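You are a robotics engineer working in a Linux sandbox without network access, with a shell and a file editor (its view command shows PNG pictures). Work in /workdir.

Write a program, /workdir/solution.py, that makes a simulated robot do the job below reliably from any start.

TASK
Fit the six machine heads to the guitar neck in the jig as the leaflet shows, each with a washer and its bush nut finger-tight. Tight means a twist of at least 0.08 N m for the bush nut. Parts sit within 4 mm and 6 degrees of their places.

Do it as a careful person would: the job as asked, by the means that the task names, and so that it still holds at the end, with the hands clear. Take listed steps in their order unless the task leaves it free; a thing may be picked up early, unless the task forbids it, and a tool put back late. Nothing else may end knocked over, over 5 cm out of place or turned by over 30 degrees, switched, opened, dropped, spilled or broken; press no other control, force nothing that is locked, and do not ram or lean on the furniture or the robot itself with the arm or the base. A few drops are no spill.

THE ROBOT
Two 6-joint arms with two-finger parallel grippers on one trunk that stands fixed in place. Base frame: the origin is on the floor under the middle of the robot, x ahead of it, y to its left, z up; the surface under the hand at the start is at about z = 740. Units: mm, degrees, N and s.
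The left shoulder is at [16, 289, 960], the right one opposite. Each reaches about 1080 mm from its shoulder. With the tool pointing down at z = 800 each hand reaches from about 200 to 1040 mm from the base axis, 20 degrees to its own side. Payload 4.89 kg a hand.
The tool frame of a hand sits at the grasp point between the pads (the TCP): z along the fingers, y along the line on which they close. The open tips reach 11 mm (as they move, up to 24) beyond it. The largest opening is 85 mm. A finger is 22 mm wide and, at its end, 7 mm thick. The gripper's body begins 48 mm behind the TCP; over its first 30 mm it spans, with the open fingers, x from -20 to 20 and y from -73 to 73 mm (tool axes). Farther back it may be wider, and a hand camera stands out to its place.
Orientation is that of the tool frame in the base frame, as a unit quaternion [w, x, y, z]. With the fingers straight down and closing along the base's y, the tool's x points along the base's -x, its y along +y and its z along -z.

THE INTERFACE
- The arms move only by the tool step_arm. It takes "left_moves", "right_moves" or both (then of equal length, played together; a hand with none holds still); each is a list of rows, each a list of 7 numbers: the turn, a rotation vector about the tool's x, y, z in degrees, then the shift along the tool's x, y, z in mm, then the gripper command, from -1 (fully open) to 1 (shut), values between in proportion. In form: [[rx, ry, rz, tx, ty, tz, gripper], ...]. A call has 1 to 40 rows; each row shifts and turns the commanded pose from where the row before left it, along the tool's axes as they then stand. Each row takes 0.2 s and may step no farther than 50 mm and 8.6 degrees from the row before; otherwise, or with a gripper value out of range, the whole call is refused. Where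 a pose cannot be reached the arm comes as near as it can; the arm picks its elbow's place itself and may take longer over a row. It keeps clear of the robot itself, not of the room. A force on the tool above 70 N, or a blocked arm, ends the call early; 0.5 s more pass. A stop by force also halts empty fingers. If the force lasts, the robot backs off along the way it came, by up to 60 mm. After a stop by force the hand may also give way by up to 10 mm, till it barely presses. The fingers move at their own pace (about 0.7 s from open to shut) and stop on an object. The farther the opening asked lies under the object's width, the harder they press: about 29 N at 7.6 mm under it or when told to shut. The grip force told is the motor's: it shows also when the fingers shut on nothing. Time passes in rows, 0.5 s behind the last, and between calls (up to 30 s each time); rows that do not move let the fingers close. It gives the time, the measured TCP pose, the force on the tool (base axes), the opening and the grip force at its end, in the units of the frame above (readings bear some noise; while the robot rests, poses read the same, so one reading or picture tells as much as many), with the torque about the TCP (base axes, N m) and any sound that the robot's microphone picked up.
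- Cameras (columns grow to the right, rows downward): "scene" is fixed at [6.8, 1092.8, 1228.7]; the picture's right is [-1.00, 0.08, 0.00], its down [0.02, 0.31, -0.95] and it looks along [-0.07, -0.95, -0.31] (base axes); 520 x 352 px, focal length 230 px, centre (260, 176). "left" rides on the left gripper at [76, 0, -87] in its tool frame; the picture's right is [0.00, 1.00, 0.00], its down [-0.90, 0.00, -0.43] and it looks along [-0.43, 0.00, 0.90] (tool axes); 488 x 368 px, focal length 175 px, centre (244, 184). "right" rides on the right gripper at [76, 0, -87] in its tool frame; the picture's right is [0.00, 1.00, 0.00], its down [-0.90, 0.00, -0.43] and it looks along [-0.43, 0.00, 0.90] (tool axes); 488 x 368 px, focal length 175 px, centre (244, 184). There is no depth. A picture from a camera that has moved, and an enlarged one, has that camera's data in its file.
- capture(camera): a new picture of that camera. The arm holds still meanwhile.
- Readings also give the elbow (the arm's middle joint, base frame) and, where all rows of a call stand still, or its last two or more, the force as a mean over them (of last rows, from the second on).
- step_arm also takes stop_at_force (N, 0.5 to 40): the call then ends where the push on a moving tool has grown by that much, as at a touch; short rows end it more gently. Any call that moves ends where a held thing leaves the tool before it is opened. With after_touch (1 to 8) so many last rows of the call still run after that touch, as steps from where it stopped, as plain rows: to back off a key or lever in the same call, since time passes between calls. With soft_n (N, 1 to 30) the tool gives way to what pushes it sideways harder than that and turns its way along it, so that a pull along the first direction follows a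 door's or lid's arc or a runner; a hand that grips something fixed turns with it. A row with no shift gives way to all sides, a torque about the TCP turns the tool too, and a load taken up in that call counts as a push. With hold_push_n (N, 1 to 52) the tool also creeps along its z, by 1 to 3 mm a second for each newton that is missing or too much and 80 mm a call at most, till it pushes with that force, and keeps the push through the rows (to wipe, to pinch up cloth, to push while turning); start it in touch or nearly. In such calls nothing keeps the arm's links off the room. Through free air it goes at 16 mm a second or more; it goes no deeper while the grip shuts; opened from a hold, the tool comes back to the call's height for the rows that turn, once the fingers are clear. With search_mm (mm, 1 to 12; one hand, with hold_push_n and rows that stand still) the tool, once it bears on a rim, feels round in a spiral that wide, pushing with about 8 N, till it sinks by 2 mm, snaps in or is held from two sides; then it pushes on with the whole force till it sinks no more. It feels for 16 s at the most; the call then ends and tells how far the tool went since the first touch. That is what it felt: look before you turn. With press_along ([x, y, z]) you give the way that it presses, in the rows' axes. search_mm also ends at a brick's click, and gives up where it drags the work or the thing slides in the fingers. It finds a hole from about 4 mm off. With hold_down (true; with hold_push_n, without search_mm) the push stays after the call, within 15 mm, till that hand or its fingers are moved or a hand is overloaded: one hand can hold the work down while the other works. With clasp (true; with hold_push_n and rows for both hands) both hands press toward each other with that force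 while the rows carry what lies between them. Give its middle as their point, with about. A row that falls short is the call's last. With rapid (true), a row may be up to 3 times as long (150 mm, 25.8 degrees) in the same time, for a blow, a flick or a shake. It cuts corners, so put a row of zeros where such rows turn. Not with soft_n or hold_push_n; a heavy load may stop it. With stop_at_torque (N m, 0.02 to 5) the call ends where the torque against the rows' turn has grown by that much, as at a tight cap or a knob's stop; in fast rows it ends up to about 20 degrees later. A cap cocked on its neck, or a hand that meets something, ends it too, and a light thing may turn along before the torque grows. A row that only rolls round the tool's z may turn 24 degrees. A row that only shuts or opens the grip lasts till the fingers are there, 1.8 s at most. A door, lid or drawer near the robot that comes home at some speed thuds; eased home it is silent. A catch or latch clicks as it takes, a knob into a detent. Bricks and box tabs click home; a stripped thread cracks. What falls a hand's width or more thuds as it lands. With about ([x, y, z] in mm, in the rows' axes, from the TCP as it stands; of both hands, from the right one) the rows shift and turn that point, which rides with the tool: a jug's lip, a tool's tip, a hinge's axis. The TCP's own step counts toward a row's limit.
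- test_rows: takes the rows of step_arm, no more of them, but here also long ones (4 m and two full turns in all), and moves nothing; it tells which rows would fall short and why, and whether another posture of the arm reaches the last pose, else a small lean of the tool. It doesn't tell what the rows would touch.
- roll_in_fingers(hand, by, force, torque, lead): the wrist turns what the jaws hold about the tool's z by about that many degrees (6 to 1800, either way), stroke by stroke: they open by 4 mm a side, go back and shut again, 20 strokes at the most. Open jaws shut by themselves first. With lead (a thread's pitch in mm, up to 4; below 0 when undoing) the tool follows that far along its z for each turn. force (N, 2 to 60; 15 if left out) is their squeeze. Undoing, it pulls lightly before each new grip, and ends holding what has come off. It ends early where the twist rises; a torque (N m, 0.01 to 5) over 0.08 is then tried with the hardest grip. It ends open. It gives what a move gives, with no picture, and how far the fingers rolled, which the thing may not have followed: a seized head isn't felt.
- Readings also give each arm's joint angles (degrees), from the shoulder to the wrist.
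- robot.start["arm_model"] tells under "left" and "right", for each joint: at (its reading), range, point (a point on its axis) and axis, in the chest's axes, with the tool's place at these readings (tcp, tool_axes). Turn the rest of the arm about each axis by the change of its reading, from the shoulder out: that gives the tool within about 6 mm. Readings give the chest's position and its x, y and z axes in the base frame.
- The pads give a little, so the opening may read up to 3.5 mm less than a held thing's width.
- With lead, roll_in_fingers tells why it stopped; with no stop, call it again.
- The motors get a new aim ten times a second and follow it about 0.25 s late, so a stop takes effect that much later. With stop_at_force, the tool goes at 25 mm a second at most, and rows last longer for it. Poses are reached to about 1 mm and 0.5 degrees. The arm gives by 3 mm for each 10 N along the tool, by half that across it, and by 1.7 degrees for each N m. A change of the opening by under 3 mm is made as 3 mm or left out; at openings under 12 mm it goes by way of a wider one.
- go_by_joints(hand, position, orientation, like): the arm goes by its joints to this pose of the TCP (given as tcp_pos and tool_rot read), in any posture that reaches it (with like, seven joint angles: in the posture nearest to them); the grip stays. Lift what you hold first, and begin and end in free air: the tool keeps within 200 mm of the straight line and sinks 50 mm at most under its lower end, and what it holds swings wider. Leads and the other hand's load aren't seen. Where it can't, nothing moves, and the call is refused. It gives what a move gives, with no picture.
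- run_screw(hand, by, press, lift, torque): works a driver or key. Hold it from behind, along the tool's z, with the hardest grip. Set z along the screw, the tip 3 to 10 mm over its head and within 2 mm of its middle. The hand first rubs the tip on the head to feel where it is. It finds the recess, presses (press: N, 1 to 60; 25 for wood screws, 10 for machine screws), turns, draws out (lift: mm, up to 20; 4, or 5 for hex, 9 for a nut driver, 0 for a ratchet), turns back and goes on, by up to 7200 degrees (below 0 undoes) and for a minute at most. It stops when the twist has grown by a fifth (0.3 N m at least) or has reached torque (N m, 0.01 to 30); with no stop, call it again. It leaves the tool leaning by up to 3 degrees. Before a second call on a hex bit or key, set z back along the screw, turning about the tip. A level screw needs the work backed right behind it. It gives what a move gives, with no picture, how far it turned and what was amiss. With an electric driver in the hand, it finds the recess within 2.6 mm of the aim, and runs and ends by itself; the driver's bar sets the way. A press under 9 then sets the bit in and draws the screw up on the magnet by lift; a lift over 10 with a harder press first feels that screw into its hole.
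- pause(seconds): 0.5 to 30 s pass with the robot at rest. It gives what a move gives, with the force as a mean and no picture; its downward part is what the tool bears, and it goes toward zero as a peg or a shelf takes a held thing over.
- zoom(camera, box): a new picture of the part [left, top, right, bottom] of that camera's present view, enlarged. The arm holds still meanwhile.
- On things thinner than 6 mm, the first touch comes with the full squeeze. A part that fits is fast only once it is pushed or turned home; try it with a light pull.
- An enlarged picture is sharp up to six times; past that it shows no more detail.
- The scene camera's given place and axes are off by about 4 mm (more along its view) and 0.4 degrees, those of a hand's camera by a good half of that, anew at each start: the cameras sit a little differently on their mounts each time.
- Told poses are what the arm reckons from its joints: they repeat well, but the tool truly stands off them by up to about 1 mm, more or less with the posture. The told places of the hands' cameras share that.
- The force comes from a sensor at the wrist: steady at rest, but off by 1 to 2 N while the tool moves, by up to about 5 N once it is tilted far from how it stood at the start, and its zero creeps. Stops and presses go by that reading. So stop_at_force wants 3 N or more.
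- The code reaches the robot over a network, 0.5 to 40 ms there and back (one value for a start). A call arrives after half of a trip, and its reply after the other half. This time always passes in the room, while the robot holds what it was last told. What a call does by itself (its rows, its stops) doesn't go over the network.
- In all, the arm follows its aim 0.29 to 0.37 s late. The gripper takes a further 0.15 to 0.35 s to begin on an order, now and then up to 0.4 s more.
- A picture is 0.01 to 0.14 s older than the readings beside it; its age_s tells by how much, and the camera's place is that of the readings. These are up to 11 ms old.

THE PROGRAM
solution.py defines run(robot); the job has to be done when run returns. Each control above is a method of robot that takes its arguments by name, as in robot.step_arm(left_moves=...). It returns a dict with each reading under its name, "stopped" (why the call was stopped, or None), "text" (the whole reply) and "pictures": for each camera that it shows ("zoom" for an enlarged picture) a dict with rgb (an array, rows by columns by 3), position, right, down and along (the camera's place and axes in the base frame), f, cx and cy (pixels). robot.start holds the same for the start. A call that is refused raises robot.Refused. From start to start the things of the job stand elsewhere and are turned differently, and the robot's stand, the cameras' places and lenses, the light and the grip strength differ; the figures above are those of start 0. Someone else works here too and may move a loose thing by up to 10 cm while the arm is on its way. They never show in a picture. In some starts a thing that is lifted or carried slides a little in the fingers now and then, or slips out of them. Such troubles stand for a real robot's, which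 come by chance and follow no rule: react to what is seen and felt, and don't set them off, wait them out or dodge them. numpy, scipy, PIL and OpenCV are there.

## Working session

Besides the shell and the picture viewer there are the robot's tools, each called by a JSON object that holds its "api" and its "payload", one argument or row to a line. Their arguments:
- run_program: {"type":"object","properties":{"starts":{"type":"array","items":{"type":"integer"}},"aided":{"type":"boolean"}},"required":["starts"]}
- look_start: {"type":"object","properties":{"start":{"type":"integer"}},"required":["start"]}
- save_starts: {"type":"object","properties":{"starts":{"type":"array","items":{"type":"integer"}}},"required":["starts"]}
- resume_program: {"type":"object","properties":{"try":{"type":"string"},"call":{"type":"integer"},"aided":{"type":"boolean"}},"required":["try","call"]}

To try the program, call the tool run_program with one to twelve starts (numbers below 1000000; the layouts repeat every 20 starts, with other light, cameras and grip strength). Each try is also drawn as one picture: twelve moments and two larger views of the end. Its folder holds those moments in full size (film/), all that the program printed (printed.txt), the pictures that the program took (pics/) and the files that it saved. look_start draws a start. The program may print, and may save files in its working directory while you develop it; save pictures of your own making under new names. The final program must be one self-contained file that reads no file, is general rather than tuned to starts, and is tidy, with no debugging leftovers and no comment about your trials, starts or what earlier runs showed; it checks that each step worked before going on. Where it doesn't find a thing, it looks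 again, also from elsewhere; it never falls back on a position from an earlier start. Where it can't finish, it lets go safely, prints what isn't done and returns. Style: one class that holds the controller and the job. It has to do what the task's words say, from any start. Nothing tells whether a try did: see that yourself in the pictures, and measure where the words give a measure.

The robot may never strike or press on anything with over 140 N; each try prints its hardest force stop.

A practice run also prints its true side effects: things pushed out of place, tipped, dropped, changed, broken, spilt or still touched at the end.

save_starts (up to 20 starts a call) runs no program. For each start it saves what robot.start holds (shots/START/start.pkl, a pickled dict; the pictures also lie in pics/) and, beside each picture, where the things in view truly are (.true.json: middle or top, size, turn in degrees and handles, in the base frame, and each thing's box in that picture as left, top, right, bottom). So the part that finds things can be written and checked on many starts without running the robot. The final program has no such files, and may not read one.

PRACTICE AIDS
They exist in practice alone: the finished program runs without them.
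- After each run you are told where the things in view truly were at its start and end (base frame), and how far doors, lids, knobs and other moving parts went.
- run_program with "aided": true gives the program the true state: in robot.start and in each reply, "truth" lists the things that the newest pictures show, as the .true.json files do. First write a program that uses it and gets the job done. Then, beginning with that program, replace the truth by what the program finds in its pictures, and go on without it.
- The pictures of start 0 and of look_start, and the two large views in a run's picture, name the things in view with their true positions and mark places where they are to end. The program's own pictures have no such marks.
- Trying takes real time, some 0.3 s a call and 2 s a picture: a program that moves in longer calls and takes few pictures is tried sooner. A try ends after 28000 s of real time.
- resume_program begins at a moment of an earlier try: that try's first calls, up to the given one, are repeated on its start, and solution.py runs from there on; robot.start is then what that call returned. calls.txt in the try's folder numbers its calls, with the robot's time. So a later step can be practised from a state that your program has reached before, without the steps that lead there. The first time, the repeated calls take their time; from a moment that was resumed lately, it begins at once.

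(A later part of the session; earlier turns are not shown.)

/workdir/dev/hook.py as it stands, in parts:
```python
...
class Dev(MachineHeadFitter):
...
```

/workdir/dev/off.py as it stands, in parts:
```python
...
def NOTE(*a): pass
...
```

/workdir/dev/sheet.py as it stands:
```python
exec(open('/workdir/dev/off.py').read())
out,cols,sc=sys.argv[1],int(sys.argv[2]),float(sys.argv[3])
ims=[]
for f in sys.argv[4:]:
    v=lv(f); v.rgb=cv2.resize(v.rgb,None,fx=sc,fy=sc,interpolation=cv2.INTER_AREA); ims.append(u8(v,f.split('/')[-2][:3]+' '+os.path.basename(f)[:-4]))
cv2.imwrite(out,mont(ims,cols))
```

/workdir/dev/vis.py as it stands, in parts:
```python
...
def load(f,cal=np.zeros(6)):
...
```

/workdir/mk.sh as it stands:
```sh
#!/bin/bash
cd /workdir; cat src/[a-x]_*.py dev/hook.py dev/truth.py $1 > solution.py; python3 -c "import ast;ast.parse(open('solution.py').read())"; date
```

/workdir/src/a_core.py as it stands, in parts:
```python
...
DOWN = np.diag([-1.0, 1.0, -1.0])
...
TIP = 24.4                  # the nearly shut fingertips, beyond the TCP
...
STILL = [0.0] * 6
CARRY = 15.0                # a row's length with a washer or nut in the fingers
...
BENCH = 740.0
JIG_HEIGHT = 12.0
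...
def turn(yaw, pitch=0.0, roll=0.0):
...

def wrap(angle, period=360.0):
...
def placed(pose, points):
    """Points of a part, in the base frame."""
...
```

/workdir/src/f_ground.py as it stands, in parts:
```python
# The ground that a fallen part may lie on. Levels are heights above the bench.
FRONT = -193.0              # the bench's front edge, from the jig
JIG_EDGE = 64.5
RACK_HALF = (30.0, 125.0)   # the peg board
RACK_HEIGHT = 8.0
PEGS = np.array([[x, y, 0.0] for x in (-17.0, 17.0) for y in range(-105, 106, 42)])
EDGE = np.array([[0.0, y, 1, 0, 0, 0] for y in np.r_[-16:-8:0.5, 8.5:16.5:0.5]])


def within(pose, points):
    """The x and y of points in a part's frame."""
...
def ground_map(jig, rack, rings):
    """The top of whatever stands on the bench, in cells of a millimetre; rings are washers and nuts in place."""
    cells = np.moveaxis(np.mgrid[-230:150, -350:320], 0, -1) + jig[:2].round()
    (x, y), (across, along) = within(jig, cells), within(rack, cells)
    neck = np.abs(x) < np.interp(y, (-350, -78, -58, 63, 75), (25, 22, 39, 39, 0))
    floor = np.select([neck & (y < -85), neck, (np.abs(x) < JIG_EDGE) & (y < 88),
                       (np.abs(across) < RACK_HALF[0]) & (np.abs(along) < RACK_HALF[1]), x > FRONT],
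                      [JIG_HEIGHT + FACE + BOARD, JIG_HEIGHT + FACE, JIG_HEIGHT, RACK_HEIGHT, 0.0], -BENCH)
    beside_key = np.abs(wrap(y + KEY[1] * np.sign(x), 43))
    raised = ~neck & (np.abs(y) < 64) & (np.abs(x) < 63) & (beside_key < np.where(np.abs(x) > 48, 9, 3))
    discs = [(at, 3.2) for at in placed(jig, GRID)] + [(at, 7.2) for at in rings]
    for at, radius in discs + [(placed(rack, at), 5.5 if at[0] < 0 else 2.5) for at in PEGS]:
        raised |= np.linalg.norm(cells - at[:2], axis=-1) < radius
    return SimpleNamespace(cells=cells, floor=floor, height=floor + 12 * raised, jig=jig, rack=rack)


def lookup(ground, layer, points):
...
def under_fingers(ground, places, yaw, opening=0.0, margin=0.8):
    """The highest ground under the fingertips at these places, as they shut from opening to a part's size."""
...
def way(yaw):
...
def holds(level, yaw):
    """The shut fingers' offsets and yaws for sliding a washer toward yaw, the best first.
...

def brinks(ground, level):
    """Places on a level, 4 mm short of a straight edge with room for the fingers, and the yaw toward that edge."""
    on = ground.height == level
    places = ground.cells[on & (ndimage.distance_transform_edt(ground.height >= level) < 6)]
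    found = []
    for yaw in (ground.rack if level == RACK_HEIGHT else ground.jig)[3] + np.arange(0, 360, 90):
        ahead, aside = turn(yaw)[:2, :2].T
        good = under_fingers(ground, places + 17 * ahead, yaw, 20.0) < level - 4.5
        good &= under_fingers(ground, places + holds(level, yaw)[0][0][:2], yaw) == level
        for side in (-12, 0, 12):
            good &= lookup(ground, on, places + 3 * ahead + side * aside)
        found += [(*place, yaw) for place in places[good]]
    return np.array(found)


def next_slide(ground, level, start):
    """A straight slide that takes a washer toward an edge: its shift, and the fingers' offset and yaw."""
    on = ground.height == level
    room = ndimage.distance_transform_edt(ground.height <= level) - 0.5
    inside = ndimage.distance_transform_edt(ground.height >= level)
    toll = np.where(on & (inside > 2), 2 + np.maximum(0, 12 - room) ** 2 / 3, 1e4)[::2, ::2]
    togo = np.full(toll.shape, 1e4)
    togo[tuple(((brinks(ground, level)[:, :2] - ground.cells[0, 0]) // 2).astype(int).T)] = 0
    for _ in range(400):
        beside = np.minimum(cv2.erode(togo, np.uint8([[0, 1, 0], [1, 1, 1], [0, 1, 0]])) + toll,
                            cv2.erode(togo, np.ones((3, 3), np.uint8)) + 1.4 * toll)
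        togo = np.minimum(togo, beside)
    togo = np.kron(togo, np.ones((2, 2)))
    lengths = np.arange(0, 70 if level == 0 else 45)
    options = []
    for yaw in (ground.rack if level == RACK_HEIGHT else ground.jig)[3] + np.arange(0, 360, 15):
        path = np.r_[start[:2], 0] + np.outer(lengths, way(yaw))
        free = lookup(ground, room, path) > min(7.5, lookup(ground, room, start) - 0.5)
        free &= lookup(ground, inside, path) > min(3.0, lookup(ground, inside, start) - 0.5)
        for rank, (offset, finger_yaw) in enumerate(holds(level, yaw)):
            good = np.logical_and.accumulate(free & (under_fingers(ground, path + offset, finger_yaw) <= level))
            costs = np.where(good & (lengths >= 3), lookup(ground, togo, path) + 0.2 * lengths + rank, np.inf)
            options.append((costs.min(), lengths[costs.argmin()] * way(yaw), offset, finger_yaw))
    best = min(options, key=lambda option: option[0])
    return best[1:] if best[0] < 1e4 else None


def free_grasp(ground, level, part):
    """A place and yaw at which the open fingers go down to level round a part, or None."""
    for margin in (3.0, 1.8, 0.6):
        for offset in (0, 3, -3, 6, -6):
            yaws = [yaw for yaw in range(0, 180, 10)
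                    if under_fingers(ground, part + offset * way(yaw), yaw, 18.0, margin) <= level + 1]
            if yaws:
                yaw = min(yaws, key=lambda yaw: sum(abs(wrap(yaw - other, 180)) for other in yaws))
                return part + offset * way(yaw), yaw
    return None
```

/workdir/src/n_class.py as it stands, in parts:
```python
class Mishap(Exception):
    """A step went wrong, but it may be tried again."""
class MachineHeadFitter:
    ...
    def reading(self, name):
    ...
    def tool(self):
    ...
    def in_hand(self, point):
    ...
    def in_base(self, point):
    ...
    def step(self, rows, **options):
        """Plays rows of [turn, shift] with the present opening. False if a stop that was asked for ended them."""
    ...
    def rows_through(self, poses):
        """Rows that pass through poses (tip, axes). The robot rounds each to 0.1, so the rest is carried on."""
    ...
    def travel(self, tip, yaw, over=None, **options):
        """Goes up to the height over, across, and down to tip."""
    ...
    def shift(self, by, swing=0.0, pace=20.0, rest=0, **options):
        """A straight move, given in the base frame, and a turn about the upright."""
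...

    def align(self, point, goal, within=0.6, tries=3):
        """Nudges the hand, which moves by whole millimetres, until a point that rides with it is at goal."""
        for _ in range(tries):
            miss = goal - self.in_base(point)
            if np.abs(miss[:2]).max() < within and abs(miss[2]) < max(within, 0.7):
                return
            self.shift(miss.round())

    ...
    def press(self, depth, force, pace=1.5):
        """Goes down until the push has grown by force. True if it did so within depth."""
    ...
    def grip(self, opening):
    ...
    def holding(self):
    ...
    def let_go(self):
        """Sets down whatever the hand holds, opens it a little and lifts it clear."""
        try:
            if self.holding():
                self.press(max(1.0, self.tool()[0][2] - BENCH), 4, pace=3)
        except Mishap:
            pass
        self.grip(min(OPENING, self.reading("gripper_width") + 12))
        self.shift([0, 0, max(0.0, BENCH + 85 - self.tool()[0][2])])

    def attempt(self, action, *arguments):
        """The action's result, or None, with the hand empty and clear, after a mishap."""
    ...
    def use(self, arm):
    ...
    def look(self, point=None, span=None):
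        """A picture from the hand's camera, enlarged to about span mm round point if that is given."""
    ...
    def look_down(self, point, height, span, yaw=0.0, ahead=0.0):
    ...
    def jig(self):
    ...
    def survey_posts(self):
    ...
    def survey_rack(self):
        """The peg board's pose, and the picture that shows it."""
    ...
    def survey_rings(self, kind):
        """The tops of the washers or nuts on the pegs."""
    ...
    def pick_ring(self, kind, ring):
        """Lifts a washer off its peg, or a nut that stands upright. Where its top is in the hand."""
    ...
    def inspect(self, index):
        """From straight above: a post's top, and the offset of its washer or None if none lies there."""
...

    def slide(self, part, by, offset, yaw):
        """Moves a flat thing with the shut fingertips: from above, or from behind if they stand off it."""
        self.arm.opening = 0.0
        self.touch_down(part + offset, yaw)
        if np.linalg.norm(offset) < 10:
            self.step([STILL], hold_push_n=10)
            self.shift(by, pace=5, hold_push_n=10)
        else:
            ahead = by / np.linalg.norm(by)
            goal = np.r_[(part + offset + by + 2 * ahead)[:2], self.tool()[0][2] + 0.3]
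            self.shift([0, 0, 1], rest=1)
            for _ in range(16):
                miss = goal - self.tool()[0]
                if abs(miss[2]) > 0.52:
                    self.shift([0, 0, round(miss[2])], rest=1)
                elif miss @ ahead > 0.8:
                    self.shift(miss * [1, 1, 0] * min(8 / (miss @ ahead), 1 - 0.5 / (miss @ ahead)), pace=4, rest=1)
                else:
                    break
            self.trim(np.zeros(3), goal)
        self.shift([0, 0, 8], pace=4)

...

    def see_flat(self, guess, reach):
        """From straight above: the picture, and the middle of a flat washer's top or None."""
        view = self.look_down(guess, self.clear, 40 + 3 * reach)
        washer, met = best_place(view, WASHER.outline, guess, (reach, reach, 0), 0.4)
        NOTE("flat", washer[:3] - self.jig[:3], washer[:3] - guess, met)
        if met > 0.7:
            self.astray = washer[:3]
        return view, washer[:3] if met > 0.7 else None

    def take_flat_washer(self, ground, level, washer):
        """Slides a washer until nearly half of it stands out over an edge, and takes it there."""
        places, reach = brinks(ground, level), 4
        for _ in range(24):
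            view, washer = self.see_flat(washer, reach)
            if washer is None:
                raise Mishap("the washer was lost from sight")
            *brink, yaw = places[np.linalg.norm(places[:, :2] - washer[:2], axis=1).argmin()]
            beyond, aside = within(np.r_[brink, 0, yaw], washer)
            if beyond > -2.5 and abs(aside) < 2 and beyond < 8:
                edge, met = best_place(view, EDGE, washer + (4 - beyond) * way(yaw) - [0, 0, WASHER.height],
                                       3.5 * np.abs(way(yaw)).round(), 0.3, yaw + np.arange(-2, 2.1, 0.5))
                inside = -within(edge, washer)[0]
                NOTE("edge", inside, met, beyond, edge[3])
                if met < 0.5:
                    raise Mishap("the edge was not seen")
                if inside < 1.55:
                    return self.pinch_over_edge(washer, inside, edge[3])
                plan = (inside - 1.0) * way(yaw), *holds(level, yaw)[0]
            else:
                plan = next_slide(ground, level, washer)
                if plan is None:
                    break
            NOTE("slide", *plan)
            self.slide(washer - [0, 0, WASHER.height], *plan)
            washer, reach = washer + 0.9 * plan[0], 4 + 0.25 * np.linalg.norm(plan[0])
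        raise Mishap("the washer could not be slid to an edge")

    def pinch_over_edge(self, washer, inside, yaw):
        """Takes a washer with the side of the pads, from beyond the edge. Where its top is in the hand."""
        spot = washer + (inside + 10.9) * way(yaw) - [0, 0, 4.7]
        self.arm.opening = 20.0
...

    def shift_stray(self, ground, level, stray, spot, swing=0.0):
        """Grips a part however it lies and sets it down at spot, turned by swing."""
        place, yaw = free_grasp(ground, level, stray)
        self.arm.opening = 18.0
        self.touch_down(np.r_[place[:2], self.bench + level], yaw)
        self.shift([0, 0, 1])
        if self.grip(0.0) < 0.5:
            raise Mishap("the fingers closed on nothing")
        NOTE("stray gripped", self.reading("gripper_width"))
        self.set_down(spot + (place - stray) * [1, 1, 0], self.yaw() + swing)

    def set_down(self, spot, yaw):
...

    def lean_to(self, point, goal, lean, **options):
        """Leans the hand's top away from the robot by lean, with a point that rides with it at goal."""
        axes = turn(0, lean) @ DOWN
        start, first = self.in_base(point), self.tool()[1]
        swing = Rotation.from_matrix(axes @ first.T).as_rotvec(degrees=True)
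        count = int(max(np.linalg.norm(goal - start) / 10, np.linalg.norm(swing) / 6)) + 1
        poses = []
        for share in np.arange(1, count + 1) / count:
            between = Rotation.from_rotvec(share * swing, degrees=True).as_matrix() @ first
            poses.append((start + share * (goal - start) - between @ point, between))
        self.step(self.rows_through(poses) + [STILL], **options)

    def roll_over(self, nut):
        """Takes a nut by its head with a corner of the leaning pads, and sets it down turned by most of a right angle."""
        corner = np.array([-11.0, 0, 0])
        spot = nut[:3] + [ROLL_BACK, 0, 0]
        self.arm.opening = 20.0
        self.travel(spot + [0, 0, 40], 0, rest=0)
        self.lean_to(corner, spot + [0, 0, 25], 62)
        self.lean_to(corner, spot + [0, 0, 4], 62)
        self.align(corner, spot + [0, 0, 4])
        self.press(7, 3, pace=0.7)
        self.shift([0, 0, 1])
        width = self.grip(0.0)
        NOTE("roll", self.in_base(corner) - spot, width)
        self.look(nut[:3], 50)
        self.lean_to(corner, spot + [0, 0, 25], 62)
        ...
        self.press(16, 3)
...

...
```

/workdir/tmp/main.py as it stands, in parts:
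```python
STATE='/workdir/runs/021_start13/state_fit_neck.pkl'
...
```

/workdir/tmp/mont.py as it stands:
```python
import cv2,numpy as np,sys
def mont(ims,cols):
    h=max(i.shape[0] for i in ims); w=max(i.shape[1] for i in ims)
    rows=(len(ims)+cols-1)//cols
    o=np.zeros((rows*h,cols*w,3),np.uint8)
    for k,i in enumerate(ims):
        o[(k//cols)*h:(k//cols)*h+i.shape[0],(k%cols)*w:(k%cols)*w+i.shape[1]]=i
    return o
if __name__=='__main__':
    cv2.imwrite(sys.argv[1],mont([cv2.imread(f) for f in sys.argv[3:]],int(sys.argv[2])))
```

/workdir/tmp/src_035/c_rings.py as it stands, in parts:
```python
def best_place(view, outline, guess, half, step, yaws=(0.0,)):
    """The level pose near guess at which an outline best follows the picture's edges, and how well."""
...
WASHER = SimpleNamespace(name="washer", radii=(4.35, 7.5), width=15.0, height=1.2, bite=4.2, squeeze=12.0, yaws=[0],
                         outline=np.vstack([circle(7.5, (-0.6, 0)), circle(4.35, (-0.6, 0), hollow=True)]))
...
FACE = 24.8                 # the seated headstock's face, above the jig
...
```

```bash
cd /workdir && cp -r src tmp/src_039 && python3 - <<'EOF'
import re
p='src/f_ground.py'; s=open(p).read()
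s=s.replace("FRONT = -193.0 ","FRONT = -195.0 ")
s=s.replace("JIG_EDGE = 64.5\n","JIG_EDGE = 64.5\nNOSE = 75.0                 # the headstock's pointed end\n")
s=s.replace("EDGE = np.array([[0.0, y, 1, 0, 0, 0] for y in np.r_[-16:-8:0.5, 8.5:16.5:0.5]])\n","")
s=s.replace("(-350, -78, -58, 63, 75)","(-350, -78, -58, 63, NOSE)")
a=s.index("def brinks("); b=s.index("def free_grasp(")
s=s[:a]+'''def brinks(ground, level):
    """Places on a level, 5 mm short of an edge with lower ground beyond it, each with the yaw toward that edge."""
    on, lower = ground.height == level, (ground.height >= 0) & (ground.height < level - 4)
    places = ground.cells[on & (ndimage.distance_transform_edt(~lower) < 8)]
    found = []
    for yaw in (ground.rack if level == RACK_HEIGHT else ground.jig)[3] + np.arange(0, 360, 90):
        ahead, aside = turn(yaw)[:2, :2].T
        good = np.any([under_fingers(ground, places + offset[:2], finger_yaw) == level
                       for offset, finger_yaw in holds(level, yaw)], axis=0)
        for side in (-7, 0, 7):
            for layer, distance in ((on, 4), (lower, 6), (lower, 18)):
                good &= lookup(ground, layer, places + distance * ahead + side * aside)
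        found += [(*place, yaw) for place in places[good]]
    return np.array(found).reshape(-1, 3)


def next_slide(ground, level, start, goals):
    """A straight slide that takes a part toward the nearest goal: its shift, and the fingers' offset and yaw."""
    on = ground.height == level
    room = ndimage.distance_transform_edt(ground.height <= level) - 0.5
    inside = ndimage.distance_transform_edt(ground.height >= level)
    toll = np.where(on & (inside > 2), 2 + (np.maximum(0, 12 - room) ** 2 + np.maximum(0, 8 - inside) ** 2) / 3, 1e4)[::2, ::2]
    togo = np.full(toll.shape, 1e4)
    togo[tuple(((goals[:, :2] - ground.cells[0, 0]) // 2).astype(int).T)] = 0
    for _ in range(400):
        beside = np.minimum(cv2.erode(togo, np.uint8([[0, 1, 0], [1, 1, 1], [0, 1, 0]])) + toll,
                            cv2.erode(togo, np.ones((3, 3), np.uint8)) + 1.4 * toll)
        togo = np.minimum(togo, beside)
    togo = np.kron(togo, np.ones((2, 2)))
    lengths = np.arange(0, 80 if level == 0 else 45)
    options = []
    for yaw in (ground.rack if level == RACK_HEIGHT else ground.jig)[3] + np.arange(0, 360, 15):
        path = np.r_[start[:2], 0] + np.outer(lengths, way(yaw))
        free = lookup(ground, room, path) > min(7.5, lookup(ground, room, start) - 0.5)
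        free &= lookup(ground, inside, path) > min(4.0, lookup(ground, inside, start) - 0.5)
        for rank, (offset, finger_yaw) in enumerate(holds(level, yaw)):
            good = np.logical_and.accumulate(free & (under_fingers(ground, path + offset, finger_yaw) <= level))
            costs = np.where(good & (lengths >= 3), lookup(ground, togo, path) + 0.2 * lengths + rank, np.inf)
            options.append((costs.min(), lengths[costs.argmin()] * way(yaw), offset, finger_yaw))
    best = min(options, key=lambda option: option[0])
    return best[1:] if best[0] < 1e4 else None


'''+s[b:]
s+='''def lying(yaw):
    """The axes of a hand that lies nearly level, its wrist toward yaw and one finger over the other."""
    return turn(yaw, 75) @ turn(-90) @ DOWN


'''
open(p,'w').write(s)

p='src/n_class.py'; s=open(p).read()
# general leaning move
a=s.index("    def lean_to("); b=s.index("    def roll_over(")
s=s[:a]+s[b:]
s=s.replace('''    def align(self, point''','''    def poise(self, point, goal, axes, pace=15.0, **options):
        """Turns the hand to any axes, while a point that rides with it goes straight to goal."""
        start, first = self.in_base(point), self.tool()[1]
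        swing = Rotation.from_matrix(axes @ first.T).as_rotvec(degrees=True)
        count = int(max(np.linalg.norm(goal - start) / pace, np.linalg.norm(swing) / 6)) + 1
        poses = []
        for share in np.arange(1, count + 1) / count:
            between = Rotation.from_rotvec(share * swing, degrees=True).as_matrix() @ first
            poses.append((start + share * (goal - start) - between @ point, between))
        return self.step(self.rows_through(poses) + [STILL], **options)

    def straighten(self):
        """Lifts the fingers clear and points them down."""
        self.shift([0, 0, max(0.0, BENCH + 85 - self.tool()[0][2])])
        tip, axes = self.tool()
        if axes[2, 2] > -0.995:
            self.poise(np.zeros(3), tip, Rotation.align_vectors([[0, 0, -1]], [axes[:, 2]])[0].as_matrix() @ axes)

    def align(self, point''')
s=s.replace('''        self.shift([0, 0, max(0.0, BENCH + 85 - self.tool()[0][2])])

    def attempt''','''        self.straighten()

    def attempt''')
s=s.replace("            if self.holding():\n                self.press(max","            if self.holding() and self.tool()[1][2, 2] < -0.9:\n                self.press(max")
s=re.sub(r"self\.lean_to\(corner, (spot \+ \[0, 0, \d+\]), (-?\d+)\)", r"self.poise(corner, \1, turn(0, \2) @ DOWN)", s)

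a=s.index("    def see_flat("); b=s.index("    def shift_stray(")
s=s[:a]+'''    def see_flat(self, guess, reach):
        """From straight above: the middle of a flat washer's top, or None."""
        view = self.look_down(guess, self.clear, 40 + 3 * reach)
        washer, met = best_place(view, WASHER.outline, guess, (reach, reach, 0), 0.4)
        NOTE("flat", washer[:3] - self.jig[:3], washer[:3] - guess, met)
        if met < 0.7:
            return None
        self.astray = washer[:3]
        return washer[:3]

    def slide_out(self, ground, level, washer, goals, overhang):
        """Slides a washer to the nearest goal, then on until it overhangs the edge so far. Its top, or None if it is gone."""
        reach = 4
        for _ in range(30):
            washer = self.see_flat(washer, reach)
            if washer is None:
                return None
            *goal, yaw = goals[np.linalg.norm(goals[:, :2] - washer[:2], axis=1).argmin()]
            beyond, aside = within(np.r_[goal, 0, yaw], washer)
            short = overhang - (beyond - 5 + WASHER.radii[1])
            if -3 < beyond < 8 and abs(aside) < (3 if level else 10):
                if short < 0.7:
                    return washer
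                plan = (short + 0.5) * way(yaw), *min(holds(level, yaw), key=lambda hold: under_fingers(ground, washer + hold[0], hold[1]) > level)
            else:
                plan = next_slide(ground, level, washer, goals)
                if plan is None:
                    break
            NOTE("slide", short, *plan)
            self.slide(washer - [0, 0, WASHER.height], *plan, force=10 if level else 18)
            washer, reach = washer + 0.85 * plan[0], 4 + 0.2 * np.linalg.norm(plan[0])
        raise Mishap("the washer could not be slid to an edge")

    def feel_edge(self, place, yaw):
        """Where the shut fingers meet an edge that faces yaw near place."""
        self.arm.opening = 0.0
        self.travel(place + 19 * way(yaw) - [0, 0, 4], wrap(yaw, 180))
        if self.shift(-16 * way(yaw), pace=0.7, stop_at_force=3):
            raise Mishap("the edge was not felt")
        self.step([STILL] * 2)
        edge = place + (within(np.r_[place, yaw], self.tool()[0])[0] - 11) * way(yaw)
        self.shift(4 * way(yaw))
        return edge

    def front_spot(self, near):
        """The nearest place along the bench's front edge that the lying hand reaches."""
        self.travel(np.r_[near[:2], self.clear], 0)
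        for y in np.arange(min(within(self.jig, near)[1], 280), -330, -40):
            spot = placed(self.jig, (FRONT, y, -JIG_HEIGHT))
            rows = self.rows_through([(spot + [-30, y, z], axes) for y, z, axes in
                                      ((0, 60, DOWN), (0, 60, lying(105)), (25, 0, lying(105)), (-25, 0, lying(105)))])
            if "short" not in self.robot.test_rows(**{self.arm.name + "_moves": [[*map(float, row), 0.7] for row in rows]})["text"]:
                return spot
        raise RuntimeError("the bench's edge is out of reach")

    def take_by_faces(self, ground, level, washer):
        """Slides a washer part way over the headstock's end or the bench's edge, and takes it there. Its place in the hand."""
        if level:
            spot, yaw, axes, point = placed(self.jig, (0, NOSE, FACE)), self.jig[3] + 90, lying(90), np.array([0, 0, 3.8])
        else:
            spot, yaw, axes, point = self.front_spot(washer), self.jig[3] + 180, lying(105), np.array([-15.0, 0, -2.5])
        edge = self.feel_edge(spot, yaw)
        NOTE("edge", edge - self.jig[:3])
        washer = self.slide_out(ground, level, washer, np.r_[(edge - 5 * way(yaw))[:2], yaw][None], 5.0)
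        if washer is None:
            raise Mishap("the washer was lost from sight")
        goal = washer + [0, -0.8, 1.3]
        self.arm.opening = 13.0
        self.travel(goal + 25 * way(yaw) + [0, 0, 60], 0, rest=0)
        self.poise(point, goal + 12 * way(yaw) + [0, 0, 50], axes)
        self.poise(point, goal + 12 * way(yaw), axes)
        self.align(point, goal + 12 * way(yaw))
        if self.poise(point, goal, axes, pace=2, stop_at_force=4):
            self.align(point, goal)
        NOTE("faces", self.in_base(point) - goal, self.reading("ft_force"))
        point = self.in_hand(goal) * [1, 0, 1]
        self.grip(0.0)
        NOTE("pinched", self.reading("gripper_width"), self.reading("gripper_force"), self.reading("ft_force"))
        self.shift([0, 0, 8], pace=2)
        NOTE("lifted", self.reading("gripper_width"), self.reading("gripper_force"))
        self.look(self.in_base(point), 50)
        return point

    def hook(self, point, top):
        """Hangs a washer that is held by its faces over a post at the headstock's end."""
        axes, here = lying(90), self.in_base(point)
        self.shift([0, 0, top[2] + 40 - here[2]], pace=CARRY)
        self.poise(point, top + [0, 0, 40], axes)
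        self.poise(point, top + [0, 0, 5], axes, pace=8)
        self.look(top, 50)
        for offset in [np.zeros(3)] + [1.8 * way(yaw) for yaw in (0, 90, 180, 270, 45, 135, 225, 315)]:
            self.align(point, top + offset + [0, 0, 4])
            self.press(7.5, 3, pace=1)
            NOTE("hook", self.in_base(point) - top, self.reading("ft_force"))
            if self.in_base(point)[2] < top[2] - 2:
                break
            self.shift([0, 0, 5])
        self.look(top, 50)
        self.grip(6.0)
        away = self.tool()[0] - self.in_base(point) - 5 * axes[:, 2]
        self.shift(away * [1, 1, 0] * 10 / np.linalg.norm(away), pace=3)
        self.straighten()

'''+s[b:]
s=s.replace("def slide(self, part, by, offset, yaw):","def slide(self, part, by, offset, yaw, force=10):")
s=s.replace("self.step([STILL], hold_push_n=10)\n            self.shift(by, pace=5, hold_push_n=10)","self.step([STILL], hold_push_n=force)\n            self.shift(by, pace=5, hold_push_n=force)")
open(p,'w').write(s)
EOF
cat > dev/p4.py <<'EOF'

def tr(j, near):
    out = j.robot.capture(camera=j.arm.name)
    t = out.get('truth') or []
    if isinstance(t, dict): t = t.get('things', [])
    c = [(np.array(x.get('centre', x.get('middle')), float), x.get('tilt')) for x in t if 'washer' in x['name']]
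    if not c: return None
    c = min(c, key=lambda p: np.linalg.norm(p[0][:2] - near[:2]))
    return c[0] - j.jig[:3], c[1]

def run(robot):
    j = Dev(robot, STATE)
    j.use(j.left)
    tops = j.survey_posts()
    rack = j.survey_rack()[0]
    rings = j.survey_rings(WASHER)
    ground = ground_map(j.jig, rack, rings)
    for ring, at, level, index in ((rings[0], (0, 45, FACE), JIG_HEIGHT + FACE, 0), (rings[1], AT, 0, 3)):
        try:
            j.pick_ring(WASHER, ring)
            spot = placed(j.jig, at)
            j.set_down(spot, 0)
            w = j.see_flat(spot + [0, 0, 1.2], 8)
            point = j.take_by_faces(ground, level, w)
            NOTE('TRUTH', tr(j, j.in_base(point)), j.in_base(point) - j.jig[:3])
            j.hook(point, tops[index])
            NOTE('RESULT', j.inspect(index), tr(j, tops[index]))
        except Mishap as m:
            NOTE('OOPS', m); j.let_go()
EOF
(echo; echo "STATE='/workdir/runs/021_start13/state_fit_neck.pkl'; AT=(-150,-200,-12)"; cat dev/p4.py) > tmp/main.py; ./mk.sh tmp/main.py
```

```text
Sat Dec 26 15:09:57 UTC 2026
```

{"api": "resume_program", "payload": {
  "try": "021_start13",
  "call": 140,
  "aided": true
}}

```text
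start 13: the program ran to its end; ended at 506 s after 152 calls; force stops 0; side effects: none; picture: runs/040_start13/film.png
truly, at the start (base frame, mm): guitar neck middle [685.0, 15.0, 779.0], turned -92.0 degrees; machine head middle [440.0, -31.0, 759.0], turned -147.0 degrees; washer middle [417.0, 337.0, 757.0], turned -98.0 degrees; washer middle [412.0, 295.0, 757.0], turned -98.0 degrees; machine head middle [429.0, -90.0, 759.0], turned 94.0 degrees; washer middle [406.0, 254.0, 757.0], turned -98.0 degrees; machine head middle [430.0, -195.0, 759.0], turned 84.0 degrees; washer middle [401.0, 212.0, 757.0], turned -98.0 degrees; machine head middle [435.0, -263.0, 759.0], turned 119.0 degrees; washer middle [395.0, 170.0, 757.0], turned -98.0 degrees; machine head middle [411.0, -343.0, 759.0], turned 40.0 degrees; washer middle [390.0, 129.0, 757.0], turned -98.0 degrees; bush nut middle [451.0, 333.0, 753.0], turned -98.0 degrees; bush nut middle [446.0, 291.0, 753.0], turned -98.0 degrees; bush nut middle [440.0, 249.0, 753.0], turned -98.0 degrees; bush nut middle [434.0, 208.0, 753.0], turned -98.0 degrees
truly, at the end (base frame, mm): guitar neck middle [547.0, -31.0, 777.0], turned -90.0 degrees; machine head middle [587.0, 248.0, 771.0], turned -90.0 degrees; machine head middle [587.0, 162.0, 771.0], turned -90.0 degrees; machine head middle [508.0, 251.0, 771.0], turned 90.0 degrees; machine head middle [508.0, 208.0, 771.0], turned 90.0 degrees; machine head middle [508.0, 165.0, 771.0], turned 90.0 degrees; washer middle [355.0, -111.0, 741.0], turned -105.0 degrees; machine head middle [587.0, 205.0, 771.0], turned -90.0 degrees; washer middle [573.0, 250.0, 781.0], turned -93.0 degrees; peg board middle [420.0, 231.0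, 749.0], turned -98.0 degrees; neck stand middle [684.0, 7.0, 753.0], turned -92.0 degrees
truly, parts that move: white parts box lid flap turns from 90 (shut) to 0 (open) degrees: 0 at the start, 0 to 0 on the way, 0 at the end; white parts box left lid wing turns from 90 (shut) to 0 (open) degrees: 0 at the start, 0 to 0 on the way, 0 at the end; white parts box lid turns from 90 (shut) to 0 (open) degrees: 0 at the start, 0 to 0 on the way, 0 at the end; white parts box right lid wing turns from 90 (shut) to 0 (open) degrees: 0 at the start, 0 to 0 on the way, 0 at the end; white parts box back wall turns from 90 (shut) to 0 (open) degrees: -0 at the start, -0 to -0 on the way, -0 at the end; white parts box right back ear turns from 90 (shut) to 0 (open) degrees: 0 at the start, 0 to 0 on the way, 0 at the end; white parts box left back ear turns from 90 (shut) to 0 (open) degrees: 0 at the start, 0 to 0 on the way, 0 at the end
[376.9 #217] TRUTH (array([ 1.91, 71.45, 36.1 ]), 14) [ 2.63 71.69 35.65]
[394.7 #231] RESULT (array([573.34, 249.13, 789.9 ]), None) (array([25.91, 43.45, 29.1 ]), 33)
[500.5 #289] OOPS stopped in row 2 (left hand): the arm was blocked (forearm on something outside); the commanded pose is now the measured one
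```

```bash
cd /workdir && cut -c1-200 runs/040_start13/log.txt; python3 dev/sheet.py tmp/a.png 3 1 $(ls runs/040_start13/v*{take_by_faces,hook,inspect}.pkl | sort) $(ls runs/040_start13/v*see_flat.pkl | tail -1)
```

```text
[252.5 #142] posts [array([-0.25, -0.3 ]), array([-0.3 ,  0.05]), array([-0.2 , -0.05]), array([0.25, 0.1 ]), array([0.3, 0. ]), array([-0.1, -0.3])] [0.93 0.96 0.9  0.95 0.97 0.88]
[255.0 #144] rack [-126.75   24.2    -4.     -7.55   -0.     -0.  ] 0.67
[256.9 #146] rack [-126.88   23.99   -4.     -7.52   -0.     -0.  ] 0.67
[256.9 #146] survey washer 6
[278.2 #158] flat [ 0.05 44.5  26.  ] [ 0.1 -0.5  0. ] 0.96
[287.9 #162] edge [-0.08 75.08 24.8 ]
[291.9 #164] flat [ 0.15 44.3  26.  ] [ 0.1 -0.2  0. ] 0.97
[291.9 #164] slide 28.29 [-0.03 24.    0.  ] [-0.  0.  0.] 90.06
[307.2 #172] flat [ 2.93 64.8  26.  ] [2.8 0.1 0. ] 0.98
[307.2 #172] slide 7.79 [-2.    3.46  0.  ] [-0.  0.  0.] 120.06
[321.1 #181] flat [ 2.53 66.34 26.  ] [ 1.3 -1.4  0. ] 0.99
[321.1 #181] slide 6.25 [-1.5  2.6  0. ] [-0.  0.  0.] 120.06
[335.2 #191] flat [ 2.35 67.45 26.  ] [ 1.1 -1.1  0. ] 0.98
[335.2 #191] slide 5.14 [-0.01  5.64  0.  ] [-0.  0.  0.] 90.06
[350.4 #200] flat [ 2.44 71.34 26.  ] [ 0.1 -0.9  0. ] 0.99
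[350.4 #200] slide 1.25 [-0.    1.75  0.  ] [-0.  0.  0.] 90.06
[364.3 #208] flat [ 2.64 72.43 26.  ] [ 0.2 -0.4  0. ] 0.98
[374.3 #213] faces [ 0.33 -0.05  0.14] [0.5 1.7 0.8]
[375.4 #214] pinched 1.2 20.0 [0.6 1.8 1.1]
[376.9 #215] lifted 1.2 20.1
[376.9 #217] TRUTH (array([ 1.91, 71.45, 36.1 ]), 14) [ 2.63 71.69 35.65]
[385.1 #223] hook [ 0.16 -0.43 -3.65] [0.6 1.4 2.7]
[394.7 #230] inspect 0 [0.15 0.45] 0.58
[394.7 #231] RESULT (array([573.34, 249.13, 789.9 ]), None) (array([25.91, 43.45, 29.1 ]), 33)
[415.7 #243] flat [-149.88 -199.66  -10.8 ] [-0.1  0.5  0. ] 0.96
[417.6 #245] TEXT test_rows left hand would fall short: row 2, 3, 4 (row 2: the arm would meet the robot's body; short by 5.0 mm and 12.0 degrees; another posture of the arm reaches the last pose)
[417.6 #246] TEXT test_rows left hand would fall short: row 2, 3, 4 (row 2: the arm would meet the robot's body; short by 5.0 mm and 12.0 degrees; another posture of the arm reaches the last pose)
[417.6 #247] TEXT test_rows left hand would fall short: row 2, 3, 4 (row 2: the arm would meet the robot's body; short by 4.0 mm and 11.0 degrees; another posture of the arm reaches the last pose)
[417.6 #248] TEXT test_rows every row is in reach
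[425.6 #252] edge [-194.79 -319.71  -12.  ]
[428.8 #254] flat [-149.68 -199.36  -10.8 ] [0.2 0.3 0. ] 0.96
[428.8 #254] slide 42.74 [-20.11 -75.36   0.  ] [-0. -0.  0.] 255.06
[447.9 #262] flat [-165.17 -271.62  -10.8 ] [ 1.6 -8.2  0. ] 0.88
[447.9 #262] slide 27.17 [-22.46 -39.     0.  ] [-0. -0.  0.] 240.06
[466.3 #270] flat [-183.56 -308.17  -10.8 ] [ 0.7 -3.4  0. ] 0.8
[466.3 #270] slide 8.74 [ -6.99 -12.13   0.  ] [-0. -0.  0.] 240.06
[483.6 #278] flat [-187.6  -317.78  -10.8 ] [1.9 0.7 0. ] 0.76
[483.6 #278] slide 4.69 [-5.19 -0.01  0.  ] [-0. -0.  0.] 180.06
[494.6 #286] flat [-192.01 -317.99  -10.8 ] [ 0.  -0.2  0. ] 0.76
[496.2 #288] TEXT step_arm the left forearm leant on something, up to 60 N | hardest press of base, trunk or arm so far: 59 N
[499.7 #289] STOP step_arm stopped in row 2 (left hand): the arm was blocked (forearm on something outside); the commanded pose is now the measured one
[499.7 #289] TEXT step_arm the left forearm leant on something, up to 71 N | hardest press of base, trunk or arm so far: 70 N | stops so far: 1
[500.5 #289] OOPS stopped in row 2 (left hand): the arm was blocked (forearm on something outside); the commanded pose is now the measured one
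[500.5 #290] TEXT step_arm the left forearm leant on something, up to 27 N | hardest press of base, trunk or arm so far: 70 N | stops so far: 1
[501.8 #291] TEXT step_arm the left forearm leant on something, up to 28 N | hardest press of base, trunk or arm so far: 70 N | stops so far: 1
[502.9 #292] TEXT step_arm hardest press of base, trunk or arm so far: 70 N | stops so far: 1
```

View /workdir/tmp/a.png

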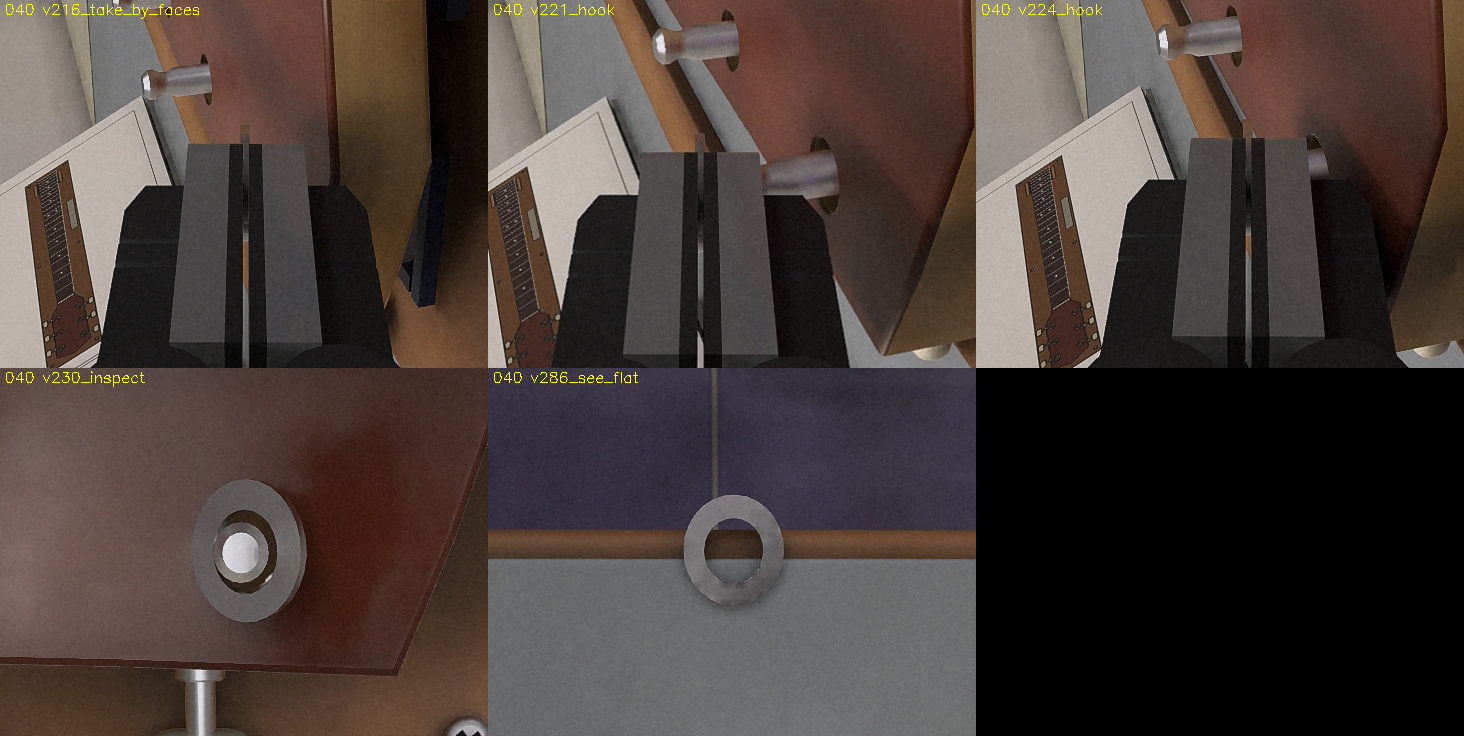

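View /workdir/runs/040_start13/film.png

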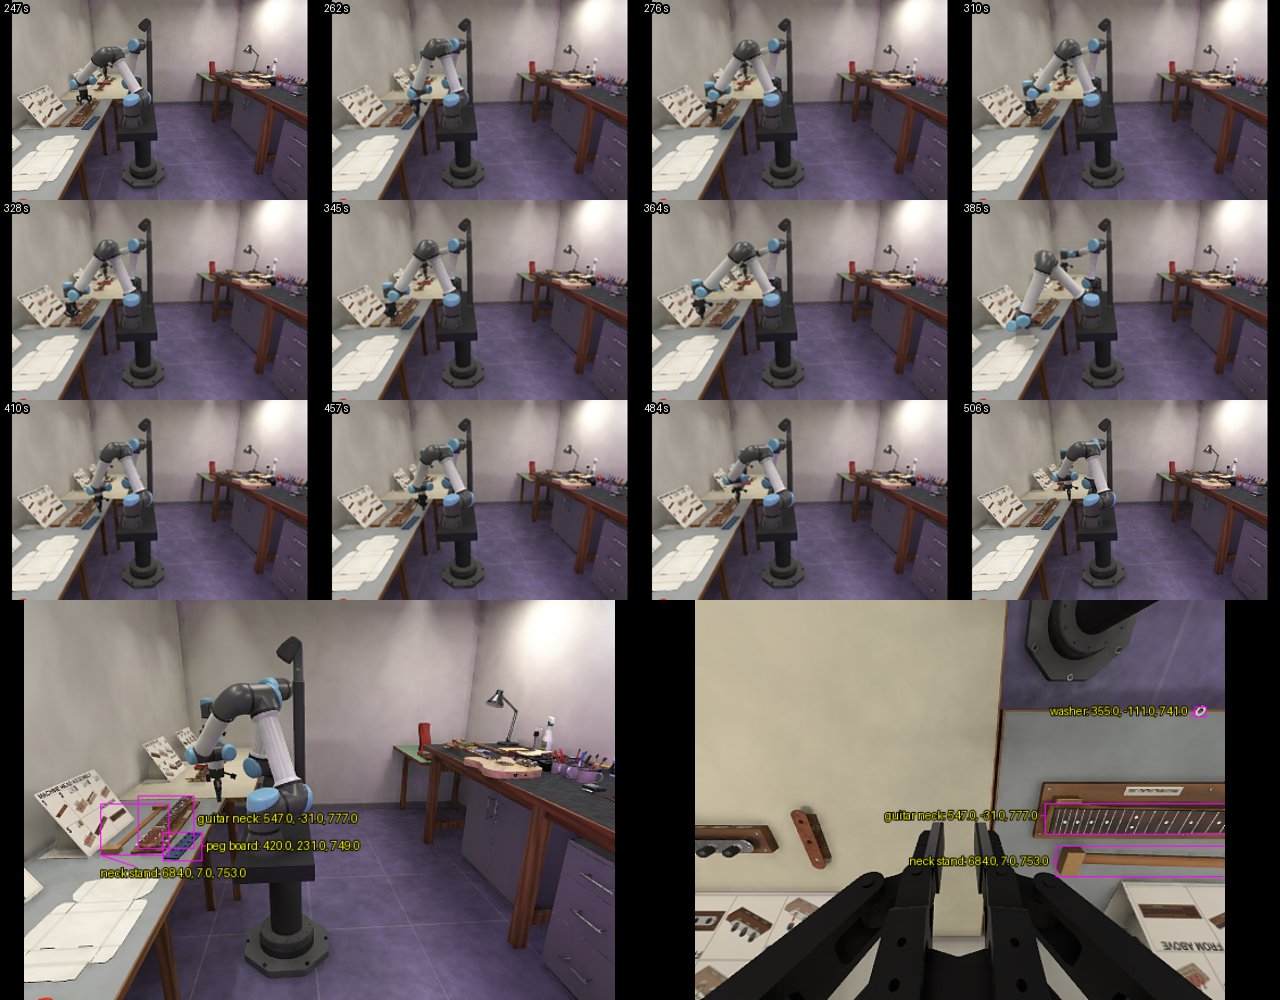

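```bash
cd /workdir && cat > tmp/k1.py <<'EOF'
exec(open('/workdir/dev/off.py').read())
import pickle
st=pickle.load(open('shots/0/start.pkl','rb'))
m=st['arm_model']['left']
if __name__=='__main__' and len(sys.argv)>1: print(m)
J=m['joints'] if 'joints' in m else None
chest=np.array([0,0,960.])
def fk(q):
    R=np.eye(3); t=np.zeros(3); pts=[]; ax=[]
    for j,a in zip(J,q):
        p=np.array(j['point'],float); u=np.array(j['axis'],float)
        pts.append(R@p+t+chest); ax.append(R@u)
        if np.linalg.norm(u)==0: continue
        r=Rotation.from_rotvec(u/np.linalg.norm(u)*(a-j['at']),degrees=True).as_matrix()
        t=t+R@(p-r@p); R=R@r
    return R@np.array(m['tcp'])+t+chest, R, np.array(pts), np.array(ax)
EOF
python3 tmp/k1.py 1 2>&1 | cut -c1-2500
```

```text
{'at': [18.65, 12.43, 0.0, 96.92, 109.36, 90.01, 18.66], 'range': [[-170.0, 170.0], [-95.0, 112.0], [0.0, 0.0], [2.0, 164.0], [-66.0, 273.0], [-170.0, 170.0], [-175.0, 175.0]], 'point': [[60.0, 420.0, 0.0], [15.9, 289.2, 0.0], [15.9, 289.2, 0.0], [144.4, 384.1, 415.0], [494.9, 265.8, 285.2], [454.3, 145.5, 285.2], [549.0, 113.5, 185.2]], 'axis': [[0.0, 0.0, -1.0], [0.3198, 0.9475, 0.0], [0.0, 0.0, 0.0], [0.3198, 0.9475, 0.0], [-0.3198, -0.9475, 0.0], [0.9475, -0.3198, 0.0002], [-0.0003, -0.0002, 1.0]], 'slides': [False, False, False, False, False, False, False], 'tcp': [549.1, 113.6, 43.1], 'tool_axes': [[-1.0, -0.0002, -0.0003], [-0.0002, 1.0, 0.0002], [0.0003, 0.0002, -1.0]]}
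```

```bash
cd /workdir && cat > tmp/k1.py <<'EOF'
exec(open('/workdir/dev/off.py').read())
import pickle
from scipy.optimize import least_squares
st=pickle.load(open('shots/0/start.pkl','rb'))
m=st['arm_model']['left']
chest=np.array([0,0,960.])
P=np.array(m['point']);U=np.array(m['axis']);AT=np.array(m['at']);free=[0,1,3,4,5,6];RG=np.array(m['range'])
def fk(q):
    R=np.eye(3); t=np.zeros(3); pts=[]
    for i,a in zip(free,q):
        pts.append(R@P[i]+t+chest)
        r=Rotation.from_rotvec(U[i]/np.linalg.norm(U[i])*(a-AT[i]),degrees=True).as_matrix()
        t=t+R@(P[i]-r@P[i]); R=R@r
    return R@np.array(m['tcp'])+t+chest, R@np.array(m['tool_axes']).T, np.array(pts)
def ik(tip,axes,q):
    def res(q):
        p,R,_=fk(q); return np.r_[p+TIP*R[:,2]-tip, 200*Rotation.from_matrix(R@axes.T).as_rotvec()]
    r=least_squares(res,q); return r.x,np.abs(r.fun).max()
def solve_lean(tip,toward,lean=75,yaw=None):
    q=AT[free]
    hy=wrap(toward-90,180)
    for l in np.linspace(0,lean,4):
        q,e=ik(tip,turn(toward,l)@turn(hy-toward)@DOWN,q)
    return q,e,fk(q)[2]
if __name__=='__main__':
  print('hook: wrist1 (x,y,z) above bench')
  for jx,jy in ((547,6),(547,206),(697,6),(697,206)):
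    for toward in (45,60,75,90):
        tip=np.array([jx-26,jy+47,740+46.])
        q,e,p=solve_lean(tip,toward)
        print(jx,jy,toward,q.round(),round(e,1),(p[3:]-[jx,jy,740]).round().tolist())
  print('front')
  for ex in (352,502):
    for y in (-200,-100,0,100,200,300,400):
        for toward in (255,):
            q,e,p=solve_lean(np.array([ex-11,y,742.]),toward)
            print(ex,y,toward,q.round(),round(e,1),(p[3:]-[0,0,740]).round().tolist())
EOF
python3 tmp/k1.py
```

```text
hook: wrist1 (x,y,z) above bench
547 6 45 [  4.  52.  82.  67.  43. -73.] 0.0 [[128.0, 359.0, 207.0], [118.0, 232.0, 207.0], [88.0, 161.0, 89.0]]
547 6 60 [  1.  46.  97.  82.  32. -65.] 0.0 [[56.0, 398.0, 203.0], [54.0, 271.0, 203.0], [54.0, 186.0, 89.0]]
547 6 75 [ -2.  41. 112. 107.  22. -49.] 0.0 [[-31.0, 421.0, 188.0], [-28.0, 294.0, 188.0], [16.0, 202.0, 89.0]]
547 6 90 [ -3.  45. 127. 160.  15. -12.] 0.0 [[-131.0, 426.0, 135.0], [-124.0, 299.0, 135.0], [-26.0, 208.0, 89.0]]
547 206 45 [-13.  50.  86.  63.  60. -81.] 0.0 [[97.0, 346.0, 210.0], [127.0, 222.0, 210.0], [88.0, 161.0, 89.0]]
547 206 60 [-19.  45.  97.  72.  50. -77.] 0.0 [[30.0, 380.0, 209.0], [71.0, 259.0, 209.0], [54.0, 186.0, 89.0]]
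547 206 75 [-23.  40. 109.  82.  41. -72.] 0.0 [[-46.0, 397.0, 207.0], [4.0, 280.0, 207.0], [16.0, 202.0, 89.0]]
547 206 90 [-28.  36. 121.  97.  31. -64.] 0.0 [[-129.0, 394.0, 202.0], [-70.0, 281.0, 202.0], [-26.0, 208.0, 89.0]]
697 6 45 [  4.  71.  41.  44.  44. -74.] 0.0 [[127.0, 358.0, 208.0], [118.0, 232.0, 208.0], [88.0, 161.0, 89.0]]
697 6 60 [  1.  61.  64.  64.  33. -65.] 0.0 [[56.0, 398.0, 203.0], [55.0, 271.0, 203.0], [54.0, 186.0, 89.0]]
697 6 75 [ -1.  53.  84.  91.  22. -49.] 0.0 [[-31.0, 421.0, 187.0], [-28.0, 294.0, 187.0], [16.0, 202.0, 89.0]]
697 6 90 [ -2.  52. 102. 145.  15.  -9.] 0.0 [[-130.0, 427.0, 130.0], [-125.0, 300.0, 130.0], [-26.0, 208.0, 89.0]]
697 206 45 [-11.  69.  46.  43.  57. -80.] 0.0 [[102.0, 348.0, 210.0], [126.0, 223.0, 210.0], [88.0, 161.0, 89.0]]
697 206 60 [-15.  61.  64.  55.  47. -75.] 0.0 [[36.0, 384.0, 208.0], [68.0, 261.0, 208.0], [54.0, 186.0, 89.0]]
697 206 75 [-18.  53.  80.  70.  36. -68.] 0.0 [[-41.0, 403.0, 205.0], [-1.0, 282.0, 205.0], [16.0, 202.0, 89.0]]
697 206 90 [-21.  47.  97.  90.  26. -56.] 0.0 [[-127.0, 402.0, 195.0], [-82.0, 283.0, 195.0], [-26.0, 208.0, 89.0]]
front
352 -200 255 [ 68.  93.   0.  27. 128.  75.] 14.5 [[360.0, -339.0, 181.0], [243.0, -387.0, 181.0], [288.0, -335.0, 57.0]]
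352 -100 255 [ 65.  73.  45.  47. 129.  78.] 0.0 [[375.0, -265.0, 165.0], [260.0, -319.0, 165.0], [299.0, -255.0, 45.0]]
352 0 255 [ 61.  60.  73.  63. 132.  76.] 0.0 [[369.0, -157.0, 165.0], [258.0, -218.0, 165.0], [299.0, -155.0, 45.0]]
352 100 255 [ 57.  51.  94.  77. 136.  74.] 0.0 [[360.0, -48.0, 164.0], [254.0, -117.0, 164.0], [299.0, -55.0, 45.0]]
352 200 255 [ 50.  45. 112.  91. 142.  70.] 0.0 [[345.0, 65.0, 162.0], [248.0, -16.0, 162.0], [299.0, 45.0, 45.0]]
352 300 255 [ 42.  41. 128. 110. 150.  63.] 0.0 [[320.0, 180.0, 157.0], [236.0, 85.0, 157.0], [299.0, 145.0, 45.0]]
352 400 255 [ 28.  44. 144. 147. 160.  43.] 0.0 [[269.0, 299.0, 137.0], [208.0, 187.0, 137.0], [299.0, 245.0, 45.0]]
502 -200 255 [ 60.  92.   0.  37. 139.  65.] 27.4 [[465.0, -289.0, 186.0], [355.0, -353.0, 186.0], [421.0, -317.0, 66.0]]
502 -100 255 [ 56.  84.  21.  37. 137.  73.] 0.0 [[508.0, -246.0, 163.0], [403.0, -317.0, 163.0], [449.0, -255.0, 45.0]]
502 0 255 [ 51.  66.  59.  60. 141.  71.] 0.0 [[498.0, -137.0, 162.0], [399.0, -217.0, 162.0], [449.0, -155.0, 45.0]]
502 100 255 [ 46.  57.  82.  76. 146.  67.] 0.0 [[483.0, -27.0, 160.0], [392.0, -115.0, 160.0], [449.0, -55.0, 45.0]]
502 200 255 [ 39.  50. 100.  93. 152.  60.] 0.0 [[462.0, 84.0, 154.0], [382.0, -14.0, 154.0], [449.0, 45.0, 45.0]]
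502 300 255 [ 30.  46. 116. 117. 159.  47.] 0.0 [[427.0, 197.0, 141.0], [363.0, 87.0, 141.0], [449.0, 145.0, 45.0]]
502 400 255 [ 19.  51. 128. 164. 164.  16.] 0.0 [[375.0, 303.0, 97.0], [333.0, 183.0, 97.0], [449.0, 245.0, 45.0]]
```

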